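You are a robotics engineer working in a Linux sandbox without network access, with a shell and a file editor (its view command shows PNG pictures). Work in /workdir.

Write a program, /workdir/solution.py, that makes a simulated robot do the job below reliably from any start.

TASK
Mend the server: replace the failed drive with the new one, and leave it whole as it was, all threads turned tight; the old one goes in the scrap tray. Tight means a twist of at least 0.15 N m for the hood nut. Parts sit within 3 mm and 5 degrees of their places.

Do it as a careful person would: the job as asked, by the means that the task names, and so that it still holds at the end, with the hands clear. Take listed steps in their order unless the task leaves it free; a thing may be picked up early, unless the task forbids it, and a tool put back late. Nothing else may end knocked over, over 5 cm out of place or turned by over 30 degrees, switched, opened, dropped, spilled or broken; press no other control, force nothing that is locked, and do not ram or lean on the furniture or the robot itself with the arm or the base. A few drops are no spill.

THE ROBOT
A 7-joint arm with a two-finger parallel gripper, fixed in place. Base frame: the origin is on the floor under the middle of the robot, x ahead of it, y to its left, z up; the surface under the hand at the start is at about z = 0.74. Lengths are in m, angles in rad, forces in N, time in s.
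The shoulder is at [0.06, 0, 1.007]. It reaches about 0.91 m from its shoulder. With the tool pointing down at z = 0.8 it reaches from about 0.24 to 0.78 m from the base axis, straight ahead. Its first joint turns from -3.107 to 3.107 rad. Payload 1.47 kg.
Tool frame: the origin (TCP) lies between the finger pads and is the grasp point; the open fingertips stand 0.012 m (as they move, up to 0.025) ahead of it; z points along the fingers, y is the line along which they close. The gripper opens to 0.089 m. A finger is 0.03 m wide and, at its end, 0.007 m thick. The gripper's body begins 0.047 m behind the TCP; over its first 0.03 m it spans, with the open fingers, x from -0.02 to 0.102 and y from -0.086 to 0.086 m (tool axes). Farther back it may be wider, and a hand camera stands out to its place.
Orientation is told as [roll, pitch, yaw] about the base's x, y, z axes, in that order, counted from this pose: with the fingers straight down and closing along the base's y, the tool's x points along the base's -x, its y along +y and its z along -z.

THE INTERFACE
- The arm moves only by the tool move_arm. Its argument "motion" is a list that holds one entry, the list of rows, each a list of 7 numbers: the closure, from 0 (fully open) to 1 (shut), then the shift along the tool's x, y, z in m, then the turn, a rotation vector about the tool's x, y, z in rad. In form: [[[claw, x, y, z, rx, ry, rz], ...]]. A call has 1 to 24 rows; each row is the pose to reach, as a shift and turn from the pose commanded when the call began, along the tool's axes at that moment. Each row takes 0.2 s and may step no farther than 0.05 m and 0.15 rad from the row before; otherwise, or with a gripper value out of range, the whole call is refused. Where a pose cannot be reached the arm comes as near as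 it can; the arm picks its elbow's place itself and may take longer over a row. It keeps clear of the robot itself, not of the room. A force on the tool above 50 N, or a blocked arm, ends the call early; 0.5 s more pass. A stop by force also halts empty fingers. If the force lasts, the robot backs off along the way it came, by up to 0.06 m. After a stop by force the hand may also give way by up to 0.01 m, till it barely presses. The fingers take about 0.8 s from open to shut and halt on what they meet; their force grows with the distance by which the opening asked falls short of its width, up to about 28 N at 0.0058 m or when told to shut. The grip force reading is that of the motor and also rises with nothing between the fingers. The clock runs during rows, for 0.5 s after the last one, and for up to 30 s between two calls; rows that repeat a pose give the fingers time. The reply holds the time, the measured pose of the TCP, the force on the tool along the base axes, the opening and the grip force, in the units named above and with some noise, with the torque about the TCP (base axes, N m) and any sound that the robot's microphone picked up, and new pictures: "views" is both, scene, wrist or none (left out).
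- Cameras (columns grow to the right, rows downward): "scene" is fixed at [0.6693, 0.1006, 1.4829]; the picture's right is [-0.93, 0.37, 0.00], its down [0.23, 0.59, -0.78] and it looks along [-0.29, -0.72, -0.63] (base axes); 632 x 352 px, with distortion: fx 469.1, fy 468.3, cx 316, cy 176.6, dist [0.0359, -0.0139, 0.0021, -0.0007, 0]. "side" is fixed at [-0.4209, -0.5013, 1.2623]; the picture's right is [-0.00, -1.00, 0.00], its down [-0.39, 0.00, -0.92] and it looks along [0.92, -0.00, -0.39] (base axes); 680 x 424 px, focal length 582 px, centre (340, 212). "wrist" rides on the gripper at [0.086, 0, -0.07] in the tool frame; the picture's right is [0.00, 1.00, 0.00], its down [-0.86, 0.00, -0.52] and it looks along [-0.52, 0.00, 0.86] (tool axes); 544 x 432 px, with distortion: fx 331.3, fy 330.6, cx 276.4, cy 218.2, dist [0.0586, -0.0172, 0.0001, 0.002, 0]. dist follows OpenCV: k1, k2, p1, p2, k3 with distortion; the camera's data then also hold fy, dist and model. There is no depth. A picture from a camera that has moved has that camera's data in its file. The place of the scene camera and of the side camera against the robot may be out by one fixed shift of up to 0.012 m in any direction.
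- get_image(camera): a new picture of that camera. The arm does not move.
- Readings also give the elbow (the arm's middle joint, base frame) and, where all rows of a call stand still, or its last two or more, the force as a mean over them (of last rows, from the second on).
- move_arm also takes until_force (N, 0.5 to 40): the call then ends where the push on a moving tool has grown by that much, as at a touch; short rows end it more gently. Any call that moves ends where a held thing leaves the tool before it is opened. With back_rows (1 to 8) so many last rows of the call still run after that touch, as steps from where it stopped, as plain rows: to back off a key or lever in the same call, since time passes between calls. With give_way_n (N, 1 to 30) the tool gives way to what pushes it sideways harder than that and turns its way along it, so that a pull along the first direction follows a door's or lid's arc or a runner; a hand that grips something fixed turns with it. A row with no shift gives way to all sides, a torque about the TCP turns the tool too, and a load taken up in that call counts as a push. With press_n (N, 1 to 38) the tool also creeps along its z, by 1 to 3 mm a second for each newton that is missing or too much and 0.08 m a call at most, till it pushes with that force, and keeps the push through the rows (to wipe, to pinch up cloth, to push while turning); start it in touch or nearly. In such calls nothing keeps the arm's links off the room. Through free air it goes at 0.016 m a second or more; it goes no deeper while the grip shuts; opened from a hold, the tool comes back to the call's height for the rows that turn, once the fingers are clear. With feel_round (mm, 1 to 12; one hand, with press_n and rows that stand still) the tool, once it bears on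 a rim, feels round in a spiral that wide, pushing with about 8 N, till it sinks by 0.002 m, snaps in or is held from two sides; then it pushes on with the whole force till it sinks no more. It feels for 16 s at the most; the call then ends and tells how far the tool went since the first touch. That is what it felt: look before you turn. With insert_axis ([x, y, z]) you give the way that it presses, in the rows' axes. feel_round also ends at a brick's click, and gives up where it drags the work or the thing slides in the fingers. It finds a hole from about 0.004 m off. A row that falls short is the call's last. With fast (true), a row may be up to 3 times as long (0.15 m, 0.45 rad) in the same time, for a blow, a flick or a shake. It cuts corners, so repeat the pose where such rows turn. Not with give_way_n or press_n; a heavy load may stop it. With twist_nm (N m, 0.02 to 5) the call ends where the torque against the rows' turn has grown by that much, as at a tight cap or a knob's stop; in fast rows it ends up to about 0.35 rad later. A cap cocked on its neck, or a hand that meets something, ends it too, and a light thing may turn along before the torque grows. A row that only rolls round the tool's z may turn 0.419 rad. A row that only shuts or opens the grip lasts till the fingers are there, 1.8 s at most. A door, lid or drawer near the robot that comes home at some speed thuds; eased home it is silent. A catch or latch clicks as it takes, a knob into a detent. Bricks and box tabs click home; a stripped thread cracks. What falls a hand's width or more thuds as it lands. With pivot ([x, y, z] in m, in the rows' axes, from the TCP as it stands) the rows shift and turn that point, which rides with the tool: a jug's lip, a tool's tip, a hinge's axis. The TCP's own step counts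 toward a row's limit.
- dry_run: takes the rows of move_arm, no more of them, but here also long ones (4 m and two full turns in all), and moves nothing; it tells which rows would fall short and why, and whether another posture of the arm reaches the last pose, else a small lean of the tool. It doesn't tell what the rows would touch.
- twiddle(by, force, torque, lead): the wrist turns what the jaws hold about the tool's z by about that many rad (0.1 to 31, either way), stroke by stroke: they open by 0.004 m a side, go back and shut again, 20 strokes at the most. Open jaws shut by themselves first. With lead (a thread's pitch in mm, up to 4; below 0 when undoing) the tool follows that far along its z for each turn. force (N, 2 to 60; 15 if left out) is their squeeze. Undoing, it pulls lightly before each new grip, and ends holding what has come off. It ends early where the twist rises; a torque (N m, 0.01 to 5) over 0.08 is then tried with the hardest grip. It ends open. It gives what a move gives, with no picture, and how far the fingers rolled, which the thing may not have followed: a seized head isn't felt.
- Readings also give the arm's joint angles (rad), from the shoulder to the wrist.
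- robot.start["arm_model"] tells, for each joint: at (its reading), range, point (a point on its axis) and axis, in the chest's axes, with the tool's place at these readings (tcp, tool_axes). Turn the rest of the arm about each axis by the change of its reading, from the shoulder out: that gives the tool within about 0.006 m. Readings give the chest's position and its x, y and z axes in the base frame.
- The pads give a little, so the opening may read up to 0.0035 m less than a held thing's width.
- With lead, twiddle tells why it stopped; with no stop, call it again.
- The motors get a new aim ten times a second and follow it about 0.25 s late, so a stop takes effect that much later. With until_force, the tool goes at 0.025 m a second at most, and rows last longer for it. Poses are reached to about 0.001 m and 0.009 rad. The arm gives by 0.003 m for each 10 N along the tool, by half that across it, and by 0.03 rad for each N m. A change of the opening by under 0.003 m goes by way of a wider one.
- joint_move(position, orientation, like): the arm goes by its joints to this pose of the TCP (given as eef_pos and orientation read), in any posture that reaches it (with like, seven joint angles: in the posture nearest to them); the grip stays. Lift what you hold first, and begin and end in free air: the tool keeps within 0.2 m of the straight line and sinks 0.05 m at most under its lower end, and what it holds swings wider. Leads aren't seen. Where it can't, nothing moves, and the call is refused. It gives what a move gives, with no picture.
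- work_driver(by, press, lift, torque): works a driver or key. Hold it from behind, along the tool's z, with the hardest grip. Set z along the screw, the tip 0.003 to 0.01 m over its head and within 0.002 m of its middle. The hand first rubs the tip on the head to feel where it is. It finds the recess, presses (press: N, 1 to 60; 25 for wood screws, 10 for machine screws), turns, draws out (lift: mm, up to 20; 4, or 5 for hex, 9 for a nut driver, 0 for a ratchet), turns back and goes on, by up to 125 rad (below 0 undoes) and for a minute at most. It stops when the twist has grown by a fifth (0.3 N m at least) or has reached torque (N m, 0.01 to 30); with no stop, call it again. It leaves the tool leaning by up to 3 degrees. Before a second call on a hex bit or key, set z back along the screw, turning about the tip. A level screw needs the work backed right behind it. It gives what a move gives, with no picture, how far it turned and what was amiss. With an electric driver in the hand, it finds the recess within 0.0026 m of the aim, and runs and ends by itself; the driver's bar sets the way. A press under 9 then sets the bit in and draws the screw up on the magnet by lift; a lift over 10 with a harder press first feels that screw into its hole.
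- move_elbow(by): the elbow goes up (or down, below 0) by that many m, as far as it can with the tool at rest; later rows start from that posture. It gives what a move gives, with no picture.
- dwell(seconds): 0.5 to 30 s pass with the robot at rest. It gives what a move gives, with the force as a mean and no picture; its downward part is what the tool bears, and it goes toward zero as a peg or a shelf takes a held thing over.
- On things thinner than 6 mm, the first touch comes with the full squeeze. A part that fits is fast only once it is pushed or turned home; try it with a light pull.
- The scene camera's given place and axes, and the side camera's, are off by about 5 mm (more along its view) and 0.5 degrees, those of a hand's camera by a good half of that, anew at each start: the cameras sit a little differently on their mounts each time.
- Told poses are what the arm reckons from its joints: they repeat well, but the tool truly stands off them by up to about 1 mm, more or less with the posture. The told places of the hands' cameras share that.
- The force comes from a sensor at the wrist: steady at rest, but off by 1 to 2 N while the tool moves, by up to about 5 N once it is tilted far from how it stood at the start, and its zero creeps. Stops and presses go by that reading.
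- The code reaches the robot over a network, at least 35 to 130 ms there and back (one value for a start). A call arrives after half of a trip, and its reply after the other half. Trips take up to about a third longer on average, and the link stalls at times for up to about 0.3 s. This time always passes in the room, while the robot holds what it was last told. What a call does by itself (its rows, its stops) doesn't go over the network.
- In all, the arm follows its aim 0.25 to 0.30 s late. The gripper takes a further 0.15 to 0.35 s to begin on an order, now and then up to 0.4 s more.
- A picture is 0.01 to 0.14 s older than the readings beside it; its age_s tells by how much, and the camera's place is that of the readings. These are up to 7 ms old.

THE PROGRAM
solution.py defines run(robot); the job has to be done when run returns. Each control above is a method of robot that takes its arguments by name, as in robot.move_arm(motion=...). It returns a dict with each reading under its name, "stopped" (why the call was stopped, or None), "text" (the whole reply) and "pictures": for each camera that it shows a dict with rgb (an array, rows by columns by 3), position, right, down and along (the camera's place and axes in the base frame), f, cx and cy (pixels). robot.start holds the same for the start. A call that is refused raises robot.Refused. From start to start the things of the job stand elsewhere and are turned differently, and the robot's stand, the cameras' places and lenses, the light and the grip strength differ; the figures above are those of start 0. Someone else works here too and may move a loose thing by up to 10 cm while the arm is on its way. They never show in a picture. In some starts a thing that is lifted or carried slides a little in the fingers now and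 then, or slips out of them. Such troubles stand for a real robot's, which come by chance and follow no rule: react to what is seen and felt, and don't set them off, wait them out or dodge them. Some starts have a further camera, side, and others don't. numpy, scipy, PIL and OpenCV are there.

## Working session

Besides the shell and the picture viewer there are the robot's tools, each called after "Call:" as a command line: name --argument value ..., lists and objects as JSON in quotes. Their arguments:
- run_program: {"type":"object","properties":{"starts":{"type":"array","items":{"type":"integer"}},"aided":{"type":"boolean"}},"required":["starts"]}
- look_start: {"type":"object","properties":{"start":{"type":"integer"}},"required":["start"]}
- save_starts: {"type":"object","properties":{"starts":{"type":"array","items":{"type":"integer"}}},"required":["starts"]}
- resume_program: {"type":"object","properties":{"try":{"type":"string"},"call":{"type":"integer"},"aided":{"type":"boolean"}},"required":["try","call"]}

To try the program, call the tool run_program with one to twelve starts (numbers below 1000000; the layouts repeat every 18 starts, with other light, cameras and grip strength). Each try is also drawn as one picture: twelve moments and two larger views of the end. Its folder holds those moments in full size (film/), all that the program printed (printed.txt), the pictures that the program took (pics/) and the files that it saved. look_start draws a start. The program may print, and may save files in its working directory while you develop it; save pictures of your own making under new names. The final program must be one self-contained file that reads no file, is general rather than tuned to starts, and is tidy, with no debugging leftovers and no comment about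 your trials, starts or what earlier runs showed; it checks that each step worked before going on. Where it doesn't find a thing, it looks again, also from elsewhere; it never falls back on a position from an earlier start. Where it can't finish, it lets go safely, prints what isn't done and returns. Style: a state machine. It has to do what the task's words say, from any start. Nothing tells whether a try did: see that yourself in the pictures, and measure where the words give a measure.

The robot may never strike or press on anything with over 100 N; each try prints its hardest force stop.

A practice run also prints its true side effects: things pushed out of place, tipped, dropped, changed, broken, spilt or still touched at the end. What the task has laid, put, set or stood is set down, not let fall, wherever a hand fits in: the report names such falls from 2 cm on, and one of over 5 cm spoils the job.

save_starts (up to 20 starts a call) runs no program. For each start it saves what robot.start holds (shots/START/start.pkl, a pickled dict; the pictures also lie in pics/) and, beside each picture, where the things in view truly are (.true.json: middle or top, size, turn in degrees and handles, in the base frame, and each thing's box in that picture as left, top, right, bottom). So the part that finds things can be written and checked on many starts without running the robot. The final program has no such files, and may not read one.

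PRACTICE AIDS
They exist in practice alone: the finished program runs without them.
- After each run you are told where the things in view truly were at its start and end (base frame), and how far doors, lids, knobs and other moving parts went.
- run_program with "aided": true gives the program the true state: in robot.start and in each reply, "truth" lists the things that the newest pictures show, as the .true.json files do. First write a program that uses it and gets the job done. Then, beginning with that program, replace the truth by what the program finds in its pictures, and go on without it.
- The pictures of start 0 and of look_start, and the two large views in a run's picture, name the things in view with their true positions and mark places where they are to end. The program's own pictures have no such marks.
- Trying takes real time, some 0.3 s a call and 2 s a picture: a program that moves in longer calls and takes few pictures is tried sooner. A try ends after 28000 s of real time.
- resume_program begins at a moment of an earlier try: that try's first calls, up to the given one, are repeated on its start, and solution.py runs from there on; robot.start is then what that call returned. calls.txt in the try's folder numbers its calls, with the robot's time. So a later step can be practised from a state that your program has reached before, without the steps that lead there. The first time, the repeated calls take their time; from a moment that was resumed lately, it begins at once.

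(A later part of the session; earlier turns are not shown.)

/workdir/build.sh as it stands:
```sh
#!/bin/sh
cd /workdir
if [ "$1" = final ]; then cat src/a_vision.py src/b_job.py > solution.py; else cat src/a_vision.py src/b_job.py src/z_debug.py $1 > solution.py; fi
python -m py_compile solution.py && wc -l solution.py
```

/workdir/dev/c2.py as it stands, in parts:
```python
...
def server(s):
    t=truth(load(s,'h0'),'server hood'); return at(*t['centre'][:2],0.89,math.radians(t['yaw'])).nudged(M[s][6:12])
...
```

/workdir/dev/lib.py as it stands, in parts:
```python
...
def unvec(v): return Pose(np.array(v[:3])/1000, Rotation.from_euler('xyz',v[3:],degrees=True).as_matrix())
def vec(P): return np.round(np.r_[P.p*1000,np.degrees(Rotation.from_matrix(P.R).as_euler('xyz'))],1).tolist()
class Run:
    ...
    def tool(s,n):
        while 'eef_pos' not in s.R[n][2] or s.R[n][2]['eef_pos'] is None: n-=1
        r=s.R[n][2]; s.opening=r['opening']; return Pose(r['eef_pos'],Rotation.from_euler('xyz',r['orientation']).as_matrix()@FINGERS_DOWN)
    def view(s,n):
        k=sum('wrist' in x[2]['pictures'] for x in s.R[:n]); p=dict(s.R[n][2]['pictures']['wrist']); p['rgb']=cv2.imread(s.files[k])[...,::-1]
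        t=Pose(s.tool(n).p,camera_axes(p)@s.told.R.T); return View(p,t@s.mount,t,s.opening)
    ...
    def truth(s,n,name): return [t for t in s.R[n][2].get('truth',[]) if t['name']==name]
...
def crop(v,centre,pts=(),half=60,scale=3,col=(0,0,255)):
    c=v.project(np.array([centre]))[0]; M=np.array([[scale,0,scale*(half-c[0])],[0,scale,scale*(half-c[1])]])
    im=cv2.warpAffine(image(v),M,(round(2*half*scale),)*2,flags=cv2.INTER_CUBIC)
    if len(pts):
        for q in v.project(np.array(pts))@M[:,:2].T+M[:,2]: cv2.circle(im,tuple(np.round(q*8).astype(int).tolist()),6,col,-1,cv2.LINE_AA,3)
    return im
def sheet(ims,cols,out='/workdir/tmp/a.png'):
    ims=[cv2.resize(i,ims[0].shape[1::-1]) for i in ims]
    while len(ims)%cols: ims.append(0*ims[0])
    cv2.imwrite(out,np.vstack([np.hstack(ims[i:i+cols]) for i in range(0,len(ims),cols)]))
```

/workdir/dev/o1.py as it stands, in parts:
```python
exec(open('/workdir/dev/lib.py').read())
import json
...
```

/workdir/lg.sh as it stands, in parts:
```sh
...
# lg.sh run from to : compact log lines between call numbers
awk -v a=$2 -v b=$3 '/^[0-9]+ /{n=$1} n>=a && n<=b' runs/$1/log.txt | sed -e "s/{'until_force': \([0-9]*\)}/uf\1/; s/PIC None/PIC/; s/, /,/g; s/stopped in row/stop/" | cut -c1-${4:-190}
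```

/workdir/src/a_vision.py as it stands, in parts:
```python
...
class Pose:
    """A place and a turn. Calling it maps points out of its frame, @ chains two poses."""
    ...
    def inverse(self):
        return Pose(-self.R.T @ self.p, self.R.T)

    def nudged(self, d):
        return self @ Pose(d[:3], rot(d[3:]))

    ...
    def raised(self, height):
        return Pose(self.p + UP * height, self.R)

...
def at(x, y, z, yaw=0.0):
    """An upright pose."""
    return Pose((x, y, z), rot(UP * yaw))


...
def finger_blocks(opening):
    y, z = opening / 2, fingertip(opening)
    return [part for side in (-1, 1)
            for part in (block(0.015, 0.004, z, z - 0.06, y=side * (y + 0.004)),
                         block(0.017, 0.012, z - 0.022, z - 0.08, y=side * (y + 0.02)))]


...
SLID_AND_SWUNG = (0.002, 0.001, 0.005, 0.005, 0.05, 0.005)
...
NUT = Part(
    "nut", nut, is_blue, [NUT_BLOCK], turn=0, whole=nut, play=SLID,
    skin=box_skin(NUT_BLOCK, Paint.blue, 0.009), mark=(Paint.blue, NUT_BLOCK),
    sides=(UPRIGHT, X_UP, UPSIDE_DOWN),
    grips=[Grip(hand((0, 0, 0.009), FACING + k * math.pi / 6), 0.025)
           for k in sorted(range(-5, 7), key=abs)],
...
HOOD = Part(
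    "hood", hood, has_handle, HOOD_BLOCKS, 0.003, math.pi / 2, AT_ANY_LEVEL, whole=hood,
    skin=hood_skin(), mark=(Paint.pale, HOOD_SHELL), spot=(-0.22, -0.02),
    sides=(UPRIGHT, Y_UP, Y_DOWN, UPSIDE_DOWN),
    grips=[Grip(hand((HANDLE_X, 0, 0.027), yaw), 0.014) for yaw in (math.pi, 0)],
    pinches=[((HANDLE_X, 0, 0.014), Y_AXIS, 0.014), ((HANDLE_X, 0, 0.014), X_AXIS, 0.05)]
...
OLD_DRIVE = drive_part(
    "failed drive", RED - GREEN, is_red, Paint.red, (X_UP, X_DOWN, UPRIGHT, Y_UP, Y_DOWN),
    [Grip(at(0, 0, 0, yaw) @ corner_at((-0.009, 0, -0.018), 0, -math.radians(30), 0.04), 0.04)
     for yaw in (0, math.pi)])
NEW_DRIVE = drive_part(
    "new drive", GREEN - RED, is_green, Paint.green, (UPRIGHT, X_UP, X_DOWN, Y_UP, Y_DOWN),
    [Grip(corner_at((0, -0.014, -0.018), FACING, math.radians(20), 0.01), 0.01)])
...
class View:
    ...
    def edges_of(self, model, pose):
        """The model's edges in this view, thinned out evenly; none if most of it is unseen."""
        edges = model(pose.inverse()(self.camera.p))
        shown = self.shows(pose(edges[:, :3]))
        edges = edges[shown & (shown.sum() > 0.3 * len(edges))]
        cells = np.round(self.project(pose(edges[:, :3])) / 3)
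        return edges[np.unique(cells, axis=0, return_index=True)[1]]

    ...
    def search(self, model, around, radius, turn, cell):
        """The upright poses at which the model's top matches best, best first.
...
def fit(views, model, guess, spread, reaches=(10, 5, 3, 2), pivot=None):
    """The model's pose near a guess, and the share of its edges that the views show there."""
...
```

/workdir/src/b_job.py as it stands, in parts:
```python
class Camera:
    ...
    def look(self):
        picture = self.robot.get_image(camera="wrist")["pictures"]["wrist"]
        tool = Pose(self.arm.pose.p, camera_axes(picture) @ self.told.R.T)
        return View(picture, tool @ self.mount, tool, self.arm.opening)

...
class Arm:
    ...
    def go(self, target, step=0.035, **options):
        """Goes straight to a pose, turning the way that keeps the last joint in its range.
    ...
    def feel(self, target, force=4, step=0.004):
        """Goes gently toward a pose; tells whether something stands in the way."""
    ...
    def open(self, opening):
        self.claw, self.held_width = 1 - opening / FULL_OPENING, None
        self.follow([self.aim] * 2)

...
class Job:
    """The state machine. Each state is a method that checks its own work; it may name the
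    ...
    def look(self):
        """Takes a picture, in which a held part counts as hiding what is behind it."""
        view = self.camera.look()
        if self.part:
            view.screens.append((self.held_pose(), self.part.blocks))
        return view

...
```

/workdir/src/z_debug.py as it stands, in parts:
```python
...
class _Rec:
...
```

```bash
cd /workdir; awk '/== fetch_new_drive/{p=1} p' runs/018_start17/log.txt | sed -e "s/{'until_force': \([0-9]*\)}/uf\1/; s/PIC None/PIC/; s/, /,/g; s/stopped in row/stop/" | cut -c1-230 | head -64
```

```text
== fetch_new_drive
95 move 2  337.0 [-0.0113,-0.4701,1.0042] [-0.002,0.452,2.351] F [0.51,-0.48,-0.29] w 0.0244 J [-1.0,-0.2,-0.9,-1.2] 
96 move 0 {'by': 0.3} 338.0 [-0.0113,-0.4701,1.0042] [-0.002,0.452,2.351] F [0.4,-0.4,-0.3] w 0.0244 J [-1.0,-0.2,-0.9,-1.2] 
97 move 9  340.5 [0.2378,-0.5479,0.9573] [-0.004,0.349,2.351] F [0.4,0.1,-0.8] w 0.0244 J [-0.7,0.2,-0.6,-0.8] 
98 move 2  341.6 [0.2375,-0.5478,0.9541] [-0.003,0.351,2.351] F [0.4,-0.1,-0.3] w 0.0244 J [-0.7,0.2,-0.6,-0.8] 
99 PIC
   see new drive 0.91 [169.9,39.9,-18.0,0.0,0.0,0.0] other 0.42
100 move 2  342.9 [0.2372,-0.5485,0.9437] [-0.002,0.345,2.358] F [0.5,-0.1,-0.2] w 0.0244 J [-0.7,0.2,-0.6,-0.8] 
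101 move 12 uf4 346.0 [0.2376,-0.549,0.8915] [-0.002,0.345,2.358] F [0.1,-0.3,-0.4] w 0.0244 J [-0.8,0.3,-0.6,-0.9] 
102 move 2 uf4 347.0 [0.2377,-0.5493,0.8868] [-0.002,0.345,2.358] F [0.5,-0.3,-0.3] w 0.0244 J [-0.8,0.3,-0.5,-0.9] 
103 move 2 uf4 348.2 [0.2378,-0.549,0.8836] [-0.002,0.345,2.358] F [0.4,0.1,-0.5] w 0.0244 J [-0.8,0.3,-0.5,-0.9] 
104 PIC
   see new drive 0.66 [170.0,40.2,-18.0,0.0,0.0,0.0] other 0.43
   take new drive [170.0,39.0,-20.0,0.0,0.0,0.0] w 0.01 off [0.1,-1.0,-2.0,0.2,-0.1,-0.0]
105 move 2  350.1 [0.2376,-0.5485,0.8837] [0.002,0.349,2.358] F [0.33,0.0,0.0] w 0.0101 J [-0.8,0.3,-0.5,-0.9] 
106 move 5  351.8 [0.2377,-0.5487,0.894] [0.003,0.349,2.358] F [0.3,0.0,-2.4] w 0.0101 J [-0.8,0.3,-0.6,-0.9] 
107 move 23  357.1 [0.2375,-0.5478,1.0642] [0.003,0.349,2.358] F [0.3,-0.3,-2.3] w 0.0101 J [-0.7,0.1,-0.6,-0.7] 
== insert_new_drive
108 move 7  359.2 [0.3315,-0.3994,1.0644] [-0.007,0.347,2.354] F [0.5,-0.1,-2.4] w 0.0101 J [-0.6,-0.3,-0.4,-0.2] 
109 PIC
   held new drive 0.51 [-2.1,-0.2,160.8,0.1,0.3,-0.1] slip [0.1,-1.0,-2.0,0.2,-0.1,-0.0]
110 PIC
   see open server 0.63 [-0.7,0.1,0.0,0.0,0.0,0.1] other 0.23
111 move 2  362.0 [0.3326,-0.3994,1.065] [-0.003,0.344,2.36] F [0.1,-0.3,-2.3] w 0.0101 J [-0.6,-0.3,-0.4,-0.2] 
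112 move 3  363.3 [0.3322,-0.3989,1.0201] [-0.003,0.344,2.36] F [0.5,-0.3,-2.4] w 0.0101 J [-0.6,-0.2,-0.4,-0.2] 
113 move 7 uf4 365.3 [0.3322,-0.4,1.004] [-0.003,0.342,2.36] F [0.6,-0.3,-2.2] w 0.0101 J [-0.6,-0.2,-0.4,-0.2] stop 7: FORCE
114 move 5 uf4 366.7 [0.3321,-0.4001,1.0038] [-0.002,0.346,2.358] F [-0.3,-0.3,-2.1] w 0.0101 J [-0.6,-0.2,-0.4,-0.2] stop 4: FORCE
115 move 5 uf4 367.9 [0.3326,-0.4001,1.0036] [-0.002,0.347,2.36] F [0.6,-0.1,-2.2] w 0.0101 J [-0.6,-0.2,-0.4,-0.2] stop 3: FORCE
116 move 24 uf5 369.2 [0.3328,-0.4009,1.0034] [-0.002,0.35,2.36] F [1.0,-0.5,-2.1] w 0.0101 J [-0.6,-0.2,-0.4,-0.2] stop 3: FORCE
117 move 3 {'press_n': 8,'feel_round': 3} 386.5 [0.3349,-0.4023,1.0011] [-0.004,0.356,2.386] F [1.97,-1.75,5.41] w 0.0101 J [-0.5,-0.2,-0.4,-0.2] the tool went since the first touch: [0.0012,-0.0008,-0.0019]
!! SETBACK insert_new_drive the drive doesn't go into its bay
== insert_new_drive
118 move 5  388.2 [0.334,-0.4008,1.0592] [-0.002,0.346,2.37] F [0.4,-0.3,-2.3] w 0.0101 J [-0.6,-0.3,-0.4,-0.2] 
119 move 2  389.2 [0.3316,-0.3981,1.06] [-0.002,0.344,2.353] F [0.9,0.1,-2.7] w 0.0101 J [-0.6,-0.3,-0.4,-0.1] 
120 PIC
   held new drive 0.50 [-2.4,-1.2,156.4,-0.1,-0.0,-0.4] slip [0.1,-1.0,-2.0,0.2,-0.1,-0.0]
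121 PIC
   see open server 0.66 [0.4,-0.2,0.0,0.0,0.0,-0.1] other 0.27
122 move 2  392.1 [0.3317,-0.3983,1.0614] [-0.002,0.344,2.353] F [0.7,-0.3,-2.6] w 0.0101 J [-0.6,-0.3,-0.4,-0.1] 
123 move 3  393.4 [0.3312,-0.3986,1.0168] [-0.002,0.344,2.353] F [0.4,-0.1,-2.4] w 0.0101 J [-0.6,-0.2,-0.4,-0.2] 
124 move 7 uf4 395.4 [0.3319,-0.3994,1.0017] [0.0,0.344,2.354] F [0.5,0.0,-2.2] w 0.0101 J [-0.6,-0.2,-0.4,-0.2] stop 7: FORCE
125 move 4 uf4 396.8 [0.3324,-0.4,1.0013] [-0.002,0.344,2.353] F [0.6,-0.4,-1.8] w 0.0101 J [-0.6,-0.2,-0.4,-0.2] stop 4: FORCE
126 move 4 uf4 398.1 [0.3327,-0.4007,1.0011] [0.0,0.342,2.354] F [0.5,-0.2,-2.2] w 0.0101 J [-0.6,-0.2,-0.4,-0.2] stop 3: FORCE
127 move 24 uf5 399.3 [0.3327,-0.3999,1.001] [0.0,0.347,2.355] F [0.7,-0.1,-1.6] w 0.0101 J [-0.6,-0.2,-0.4,-0.2] stop 3: FORCE
128 move 3 {'press_n': 8,'feel_round': 3} 416.6 [0.3349,-0.4011,0.9982] [0.003,0.355,2.365] F [1.84,-1.71,5.53] w 0.0101 J [-0.5,-0.2,-0.4,-0.2] the tool went since the first touch: [0.0013,0.0005,-0.0021]
!! SETBACK insert_new_drive the drive doesn't go into its bay
== insert_new_drive
129 move 5  418.3 [0.3349,-0.4001,1.0596] [-0.002,0.347,2.354] F [0.4,-0.3,-2.5] w 0.0101 J [-0.5,-0.3,-0.4,-0.1] 
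130 move 2  419.4 [0.3317,-0.3986,1.0609] [-0.007,0.34,2.344] F [0.5,-0.1,-2.1] w 0.0101 J [-0.6,-0.3,-0.4,-0.1] 
131 PIC
   held new drive 0.53 [-2.4,-0.7,157.3,-0.3,0.3,-0.7] slip [0.1,-1.0,-2.0,0.2,-0.1,-0.0]
132 PIC
   see open server 0.68 [0.2,-0.1,0.0,0.0,0.0,-0.1] other 0.25
133 move 2  422.2 [0.3319,-0.3987,1.0614] [-0.007,0.34,2.344] F [0.6,-0.2,-2.3] w 0.0101 J [-0.6,-0.3,-0.4,-0.1] 
134 move 3  423.5 [0.3316,-0.3983,1.0169] [-0.007,0.34,2.353] F [0.6,-0.1,-2.2] w 0.0101 J [-0.5,-0.2,-0.4,-0.2] 
135 move 7 uf4 425.7 [0.3315,-0.3994,0.9992] [-0.007,0.34,2.353] F [0.6,-0.3,-1.7] w 0.0101 J [-0.5,-0.2,-0.4,-0.2] stop 7: FORCE
136 move 2 uf4 426.8 [0.3318,-0.3997,0.999] [-0.001,0.347,2.354] F [0.8,-0.7,1.5] w 0.0101 J [-0.5,-0.2,-0.4,-0.2] 
137 move 3 uf4 428.1 [0.3322,-0.4004,0.9985] [-0.001,0.346,2.354] F [0.6,-0.4,-1.4] w 0.0101 J [-0.5,-0.2,-0.4,-0.2] stop 3: FORCE
138 move 24 uf5 429.3 [0.3324,-0.4013,0.9985] [-0.002,0.349,2.354] F [1.0,0.0,-2.0] w 0.0101 J [-0.5,-0.2,-0.4,-0.2] stop 3: FORCE
139 move 3 {'press_n': 8,'feel_round': 3} 446.7 [0.3342,-0.4009,0.9967] [0.002,0.36,2.356] F [1.72,-1.7,5.37] w 0.0101 J [-0.5,-0.2,-0.4,-0.2] the tool went since the first touch: [0.0013,0.0005,-0.0016]
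!! SETBACK insert_new_drive the drive doesn't go into its bay
== insert_new_drive
140 move 5  448.4 [0.3342,-0.3997,1.0595] [-0.003,0.352,2.37] F [0.1,-0.3,-2.6] w 0.0101 J [-0.5,-0.3,-0.4,-0.2] 
141 move 2  449.4 [0.3311,-0.3988,1.0605] [-0.002,0.34,2.37] F [0.7,-0.3,-2.5] w 0.0101 J [-0.5,-0.3,-0.4,-0.2] 
```

```bash
cd /workdir; cat > dev/p1.py <<'E'
exec(open('/workdir/dev/lib.py').read())
ims=[]
for name,n,held in (('018s17',104,None),('018s17',109,1),('018s17',120,1),('018s15',None,None)):
    r=Run(name)
    if n is None: n=int(re.search(r'== insert_new_drive\n.*\n(\d+) PIC',r.log)[1]); held=1
    v=r.view(n); P=v.tool@NEW_DRIVE.grips[0].tool.inverse()
    e=v.edges_of(NEW_DRIVE.whole,P); ims.append(crop(v,P((0,0,-0.03)),P(e[:,:3]),110,2.6))
    print(name,n,vec(NEW_DRIVE.grips[0].tool@v.tool.inverse()@fit([v],NEW_DRIVE.whole,P,SLID_AND_SWUNG)[0]),fit([v],NEW_DRIVE.whole,P,SLID_AND_SWUNG)[1],[ (t['name'],np.round(r.server.inverse()(t['centre'])*1000).tolist(),t['tilt']) for t in r.truth(n,'drive')])
sheet(ims,2)
E
python dev/p1.py; grep -h "held new\|take new" runs/018_start1[568]/log.txt
```

```text
018s17 104 [-0.0, -0.5, -1.0, 0.3, 0.1, 0.0] 0.7 [('drive', [170.0, 39.0, -81.0], 0)]
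018s17 109 [0.4, 1.0, 2.1, 0.1, 0.8, -0.2] 0.3103448275862069 [('drive', [-59.0, 0.0, -69.0], 0), ('drive', [-31.0, -0.0, -69.0], 0), ('drive', [-3.0, -1.0, 85.0], 3), ('drive', [27.0, -0.0, -69.0], 0)]
018s17 120 [0.7, -0.0, 0.9, -0.0, 1.3, -0.1] 0.35135135135135137 [('drive', [-60.0, -1.0, -69.0], 0), ('drive', [-31.0, -0.0, -69.0], 0), ('drive', [-3.0, -7.0, 81.0], 8), ('drive', [27.0, -0.0, -69.0], 0)]
018s15 109 [0.1, 0.1, -0.3, -0.3, -0.1, -0.0] 0.48695652173913045 [('drive', [-60.0, 0.0, -68.0], 0), ('drive', [-31.0, -0.0, -68.0], 0), ('drive', [-2.0, -0.0, 101.0], 0), ('drive', [27.0, -0.0, -68.0], 0)]
   take new drive [170.0, 39.8, -19.1, 0.0, 0.0, -0.4] w 0.01 off [0.3, -0.3, -0.7, 0.2, 0.1, -0.2]
   held new drive 0.53 [-2.3, -0.5, 161.5, 0.1, 0.2, 0.1] slip [0.3, -0.3, -0.7, 0.2, 0.1, -0.2]
   take new drive [169.8, 39.5, -19.0, 0.0, 0.0, -0.3] w 0.01 off [0.0, -0.8, -1.4, 0.0, 0.2, -0.2]
   take new drive [169.8, 38.9, -19.3, 0.0, 0.0, 0.0] w 0.01 off [0.2, -0.3, -1.3, 0.0, 0.1, -0.2]
   held new drive 0.57 [-2.0, -0.3, 161.9, -0.2, 0.2, 0.1] slip [-0.2, -0.1, -0.9, -0.1, 0.3, -0.2]
   take new drive [170.0, 39.1, -19.5, 0.0, 0.0, -0.1] w 0.01 off [0.1, -1.2, -0.9, -0.1, 0.3, -0.4]
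   take new drive [169.6, 39.0, -18.8, 0.0, 0.0, -0.1] w 0.01 off [0.1, -1.4, -1.2, 0.0, -0.0, 0.1]
   held new drive 0.48 [-2.6, -1.0, 160.9, 0.1, -0.1, 0.4] slip [0.1, -1.4, -1.2, 0.0, -0.0, 0.1]
```

View /workdir/tmp/a.png

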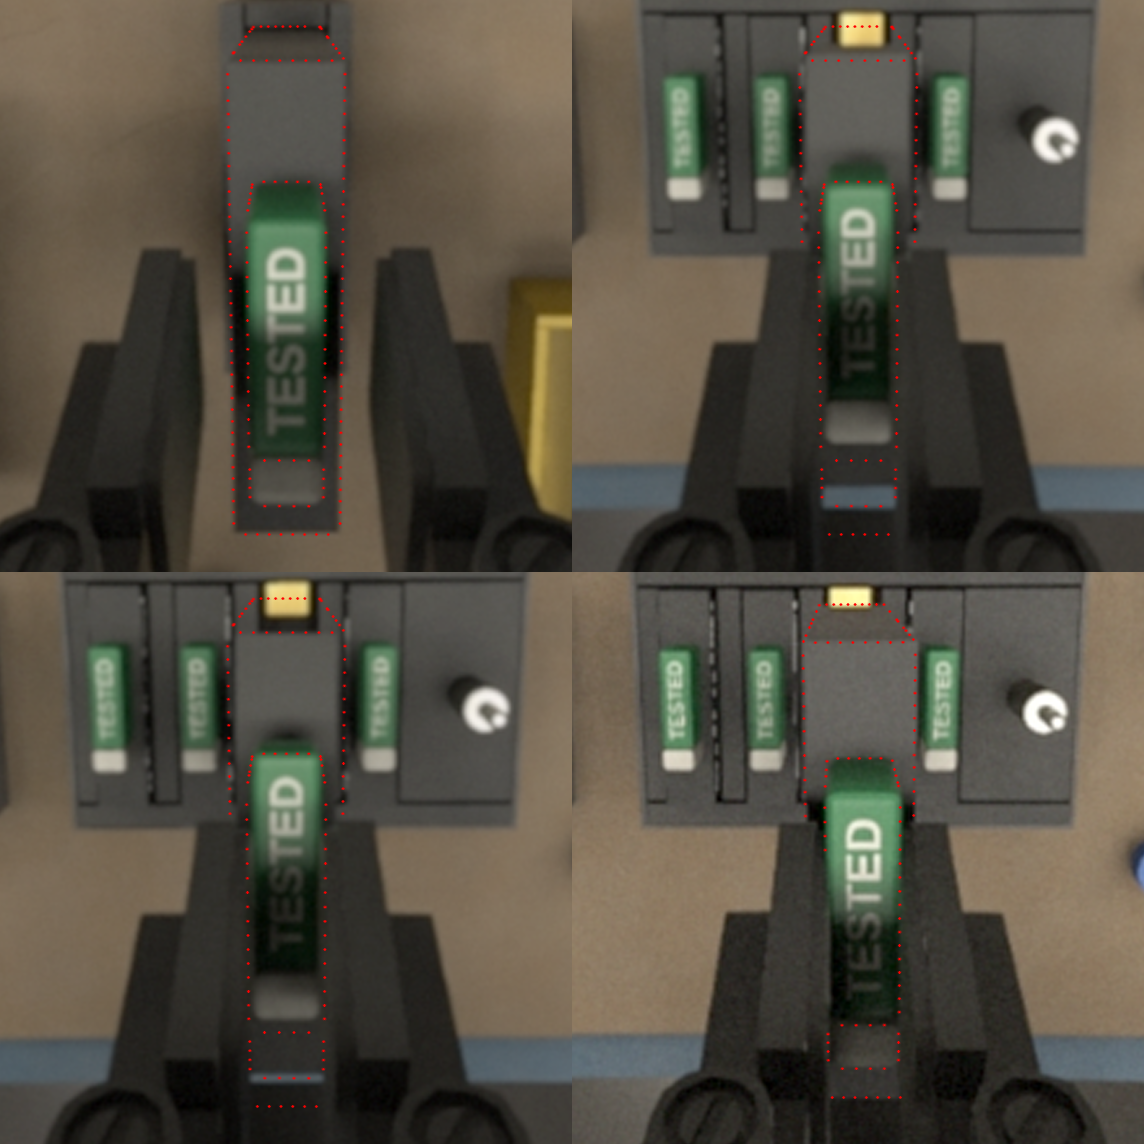

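```bash
cd /workdir; cat > dev/h4.py <<'E'
exec(open('/workdir/dev/lib.py').read())
TN={'nut':(NUT,'hood nut',-0.009),'hood':(HOOD,'server hood',-0.01),'failed drive':(OLD_DRIVE,'failed drive',-0.062),'new drive':(NEW_DRIVE,'drive',-0.062)}
def cases(names,which):
    for name in names:
        r=Run(name)
        for n,line in re.findall(r'\n(\d+) PIC.*\n   held %s (.*)'%which,r.log):
            n=int(n); part,tn,z=TN[which]; v=r.view(n)
            T=sorted(r.truth(n,tn),key=lambda t:np.linalg.norm(t['centre']-v.tool.p))[:1]
            slip=unvec(eval(line.split('slip ')[1])); P=r.server@unvec(eval(re.search(r'\[.*?\]',line)[0]))
            nominal=v.tool.inverse()@P@slip.inverse()
            if T: yield name,n,r,v,part,nominal,z,T[0]
def tilt(P): return math.degrees(math.acos(np.clip(P.R[2,2],-1,1)))
def see(view,part,held,model):
    pivot = at(*view.tool((0, 0, 0.015)), view.tool.yaw); lever = pivot.inverse() @ view.tool @ held; fits=[]
    for swing in sorted(np.arange(-0.4, 0.41, 0.1), key=abs):
        fits += [fit([view], model, pivot.nudged((0, 0, -slide, 0, swing, 0)) @ lever, part.play, pivot=pivot) for slide in np.arange(0,0.021,0.004)]
    return max(fits,key=lambda f:f[1]),pivot
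if __name__=='__main__':
  for name,n,r,v,part,held,z,T in cases(['018s15','018s16','018s17','018s18'],'new drive'):
    o=[name,n,'true',np.round(r.server.inverse()(T['centre'])*1000).tolist(),T['tilt']]; t0=time.time()
    for m in (part.whole,part.model):
        (P,s),pivot=see(v,part,held,m); o+=['| %.2f'%s,np.round(r.server.R.T@(P((0,0,z))-T['centre'])*1000,1).tolist(),'%.1f'%tilt(P)]
    P,s=fit([v],part.whole,P,part.play,(3,2),pivot); o+=['| %.2f'%s,np.round(r.server.R.T@(P((0,0,z))-T['centre'])*1000,1).tolist(),'%.1f'%tilt(P)]
    print(*o,'%.1fs'%(time.time()-t0))
E
python dev/h4.py
```

```text
018s15 109 true [-2.0, -0.0, 101.0] 0 | 0.49 [-0.2, -0.2, -1.3] 0.5 | 0.72 [-0.1, 3.2, -2.3] 4.3 | 0.46 [0.1, 2.9, -1.6] 3.3 1.6s
018s16 133 true [-2.0, 0.0, 101.0] 0 | 0.56 [-0.1, -0.3, -1.1] 0.1 | 0.85 [0.2, 0.5, -1.9] 1.2 | 0.55 [0.0, -0.3, -1.2] 0.1 1.6s
018s17 109 true [-3.0, -1.0, 85.0] 3 | 0.53 [-0.1, -0.3, 0.0] 3.2 | 0.80 [-0.0, 1.5, -1.9] 0.4 | 0.48 [0.1, 1.7, -0.8] 0.6 1.5s
018s17 120 true [-3.0, -7.0, 81.0] 8 | 0.52 [-0.5, -3.0, -4.1] 8.1 | 0.79 [-0.5, -1.5, -4.6] 6.2 | 0.52 [-0.5, -3.2, -4.4] 8.1 1.5s
018s17 131 true [-2.0, -11.0, 84.0] 12 | 0.49 [-1.2, 7.4, -1.2] 2.0 | 0.68 [-1.4, 4.1, -5.5] 4.8 | 0.43 [-1.4, 5.0, -4.1] 4.7 1.5s
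018s17 142 true [-1.0, -14.0, 85.0] 15 | 0.43 [-1.0, 9.8, -6.9] 1.5 | 0.66 [-0.8, -7.7, 1.7] 22.9 | 0.39 [-0.8, -7.4, 1.6] 22.6 1.5s
018s17 153 true [-1.0, -16.0, 84.0] 17 | 0.41 [-1.2, -5.3, 2.6] 22.6 | 0.69 [-1.0, 11.6, -4.6] 2.5 | 0.42 [-1.1, 11.9, -4.7] 2.2 1.6s
018s17 163 true [-1.0, -17.0, 86.0] 18 | 0.45 [0.6, 12.9, -6.7] 1.9 | 0.60 [0.5, 30.0, -1.7] 17.5 | 0.35 [0.6, 27.1, -4.3] 14.9 1.7s
018s17 173 true [-1.0, -18.0, 87.0] 20 | 0.42 [-1.1, 16.3, 7.6] 3.3 | 0.62 [-1.2, 30.0, -2.6] 16.1 | 0.29 [-1.1, 31.9, -0.5] 17.8 1.5s
018s18 149 true [-2.0, 1.0, 101.0] 0 | 0.48 [-0.4, 1.1, -1.0] 2.5 | 0.65 [-0.3, -1.0, -1.5] 0.5 | 0.44 [-0.2, -0.9, -0.6] 0.2 1.5s
```

```bash
cd /workdir; grep "mount" runs/018_start17/log.txt; head -5 runs/018_start17/calls.txt; sed -n 106,110p runs/018_start17/calls.txt | cut -c1-120; cat > tmp/exp_held.py <<'E'

def _unvec(v): return Pose(np.array(v[:3])/1000, Rotation.from_euler('xyz',v[3:],degrees=True).as_matrix())
class _Resumed:
    def __init__(s, r):
        s._r = r; s.Refused = r.Refused; s.start = dict(r.start); s.start['pictures'] = r.get_image(camera='wrist')['pictures']
    def __getattr__(s, n): return getattr(s._r, n)
def run(robot):
    job = Job(_Rec(_Resumed(robot))); _JOB.append(job); arm = job.arm; arm.claw = 1.0
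    job.camera.mount = job.camera.told @ _unvec(MOUNT); S = job.server = _unvec(SERVER); G = NEW_DRIVE.grips[0].tool; out = []
    def shot():
        v = job.camera.look(); T = sorted([t for t in _REC[-1][2]['truth'] if t['name'] == 'drive'], key=lambda t: np.linalg.norm(t['centre'] - v.tool.p))[0]
        out.append(dict(v.__dict__, camera=(v.camera.p, v.camera.R), tool=(v.tool.p, v.tool.R), screens=None, rgb=v.rgb.astype(np.uint8), T=T, S=(S.p, S.R))); _pk.dump(out, open('held.pkl', 'wb'))
        print(np.round(S.inverse()(T['centre']) * 1000), T['tilt'])
    for k, (dy, dz) in enumerate([(0, 0), (0.004, 0.002), (0.008, 0.004), (-0.015, 0.005), (-0.025, 0.008)]):
        if k:
            arm.go(S @ at(-0.002, -0.12, 0.02) @ G); arm.feel(S @ at(-0.002, -0.12, -0.03) @ G, 3)
            arm.go(Pose(arm.aim.p + S.R @ (0, dy, -dz), arm.aim.R), 0.003); arm.go(arm.aim.raised(0.02), 0.004)
        arm.go(S @ at(-0.002, -0.12, 0.16) @ G); shot()
        arm.go(S @ at(-0.002, -0.10, 0.16) @ G); shot()
E
python - <<'E'
import re
m=re.findall(r'mount (\[.*?\]) server (\[.*?\])',open('/workdir/runs/018_start17/log.txt').read())[-1]
open('/workdir/tmp/exp_held.py','a').write('MOUNT=%s; SERVER=%s\n'%m)
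E
./build.sh tmp/exp_held.py
```

```text
   mount [-0.2, -0.0, 1.4, -0.2, 0.0, 0.0] server [335.1, -406.0, 891.1, 0.0, 0.0, -134.9] miss 0.16
1 5.9 s joint_move
2 6.1 s get_image
3 8.1 s move_arm
4 8.2 s get_image
5 12.1 s move_arm
106 351.8 s move_arm
107 357.1 s move_arm
108 359.2 s move_arm
109 359.3 s get_image
110 360.5 s get_image
1664 solution.py
```

Call:
resume_program --try "018_start17" --call 108 --aided true

```text
start 17: the program crashed; ended at 407 s after 36 calls; force stops 0; side effects: server drive is still touched; picture: runs/019_start17/film.png
truly, at the start (base frame, m): server hood middle [0.335, -0.406, 0.879], turned -135.0 degrees; drive middle [0.243, -0.554, 0.81], turned -135.0 degrees; hood nut middle [0.293, -0.448, 0.899], turned -135.0 degrees; scrap tray top [0.08, -0.561, 0.752], turned -45.0 degrees; server middle [0.335, -0.406, 0.825], turned -135.0 degrees; brown work board middle [0.321, -0.392, 0.761], turned -135.0 degrees
truly, at the end (base frame, m): server hood middle [0.476, -0.236, 0.779], turned -135.0 degrees; drive middle [0.377, -0.364, 0.822], turned -135.0 degrees; drive middle [0.357, -0.384, 0.822], turned -135.0 degrees; drive middle [0.233, -0.3, 0.814], turned -133.0 degrees; drive middle [0.316, -0.425, 0.822], turned -135.0 degrees; hood nut middle [0.158, -0.442, 0.757], turned 165.0 degrees; failed drive middle [0.085, -0.566, 0.76], turned -66.0 degrees; scrap tray top [0.081, -0.562, 0.752], turned -45.0 degrees; server middle [0.335, -0.406, 0.825], turned -135.0 degrees; brown work board middle [0.321, -0.392, 0.761], turned -135.0 degrees; scrap tray middle [0.081, -0.562, 0.762], turned -45.0 degrees
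[  -2. -123.   82.] 3
[  -2. -103.   82.] 3
[  -2. -129.   79.] 8
[  -2. -109.   78.] 8
[  -2. -132.   79.] 11
[  -2. -112.   78.] 11
[  -2. -125.   79.] 5
[  -2. -105.   79.] 5
Traceback (most recent call last):
  File "solution.py", line 1661, in run
    arm.go(Pose(arm.aim.p + S.R @ (0, dy, -dz), arm.aim.R), 0.003); arm.go(arm.aim.raised(0.02), 0.004)
    ~~~~~~^^^^^^^^^^^^^^^^^^^^^^^^^^^^^^^^^^^^^^^^^^^^^^^^^^^^^^^^
  File "solution.py", line 937, in go
    return any(self.follow(path[i:i + 23] + path[i:i + 23][-1:], **options)
  File "solution.py", line 937, in <genexpr>
    return any(self.follow(path[i:i + 23] + path[i:i + 23][-1:], **options)
               ~~~~~~~~~~~^^^^^^^^^^^^^^^^^^^^^^^^^^^^^^^^^^^^^^^^^^^^^^^^^
  File "solution.py", line 898, in follow
    raise Setback("the arm doesn't reach")
<run_path>.Setback: the arm doesn't reach
```

```bash
cd /workdir; ./build.sh; cat > dev/h5.py <<'E'
exec(open('/workdir/dev/h4.py').read().split("if __name__")[0])
def load(f='/workdir/runs/019_start17/held.pkl'):
    for d in pickle.load(open(f,'rb')):
        v=object.__new__(View); v.__dict__.update(d); v.rgb=d['rgb'].astype(np.float32); v.camera=Pose(*d['camera']); v.tool=Pose(*d['tool']); v.screens=[(v.tool,finger_blocks(v.opening))]
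        yield v,Pose(*d['S']),d['T']
if __name__=='__main__':
  ims=[]; part=NEW_DRIVE; z=-0.062
  for v,S,T in load():
    (P,s),pivot=see(v,part,part.grips[0].tool.inverse(),part.whole)
    print(np.round(S.inverse()(T['centre'])*1000).tolist(),T['tilt'],'| %.2f'%s,np.round(S.R.T@(P((0,0,z))-T['centre'])*1000,1).tolist(),'%.1f'%tilt(P))
    ims.append(crop(v,P((0,0,-0.03)),P(v.edges_of(part.whole,P)[:,:3]),100,1.8))
  sheet(ims,4)
E
python dev/h5.py
```

```text
1644 solution.py
[-2.0, -123.0, 82.0] 3 | 0.82 [0.8, -1.5, 0.4] 3.1
[-2.0, -103.0, 82.0] 3 | 0.83 [0.5, -0.9, 0.3] 3.2
[-2.0, -129.0, 79.0] 8 | 0.76 [0.1, -1.2, 0.0] 8.1
[-2.0, -109.0, 78.0] 8 | 0.76 [0.5, -0.6, -0.0] 7.7
[-2.0, -132.0, 79.0] 11 | 0.85 [0.1, -2.0, 0.2] 12.2
[-2.0, -112.0, 78.0] 11 | 0.86 [0.2, 0.5, -1.9] 8.9
[-2.0, -125.0, 79.0] 5 | 0.75 [0.1, -1.1, -1.0] 4.8
[-2.0, -105.0, 79.0] 5 | 0.76 [0.2, -3.5, 2.2] 9.1
```

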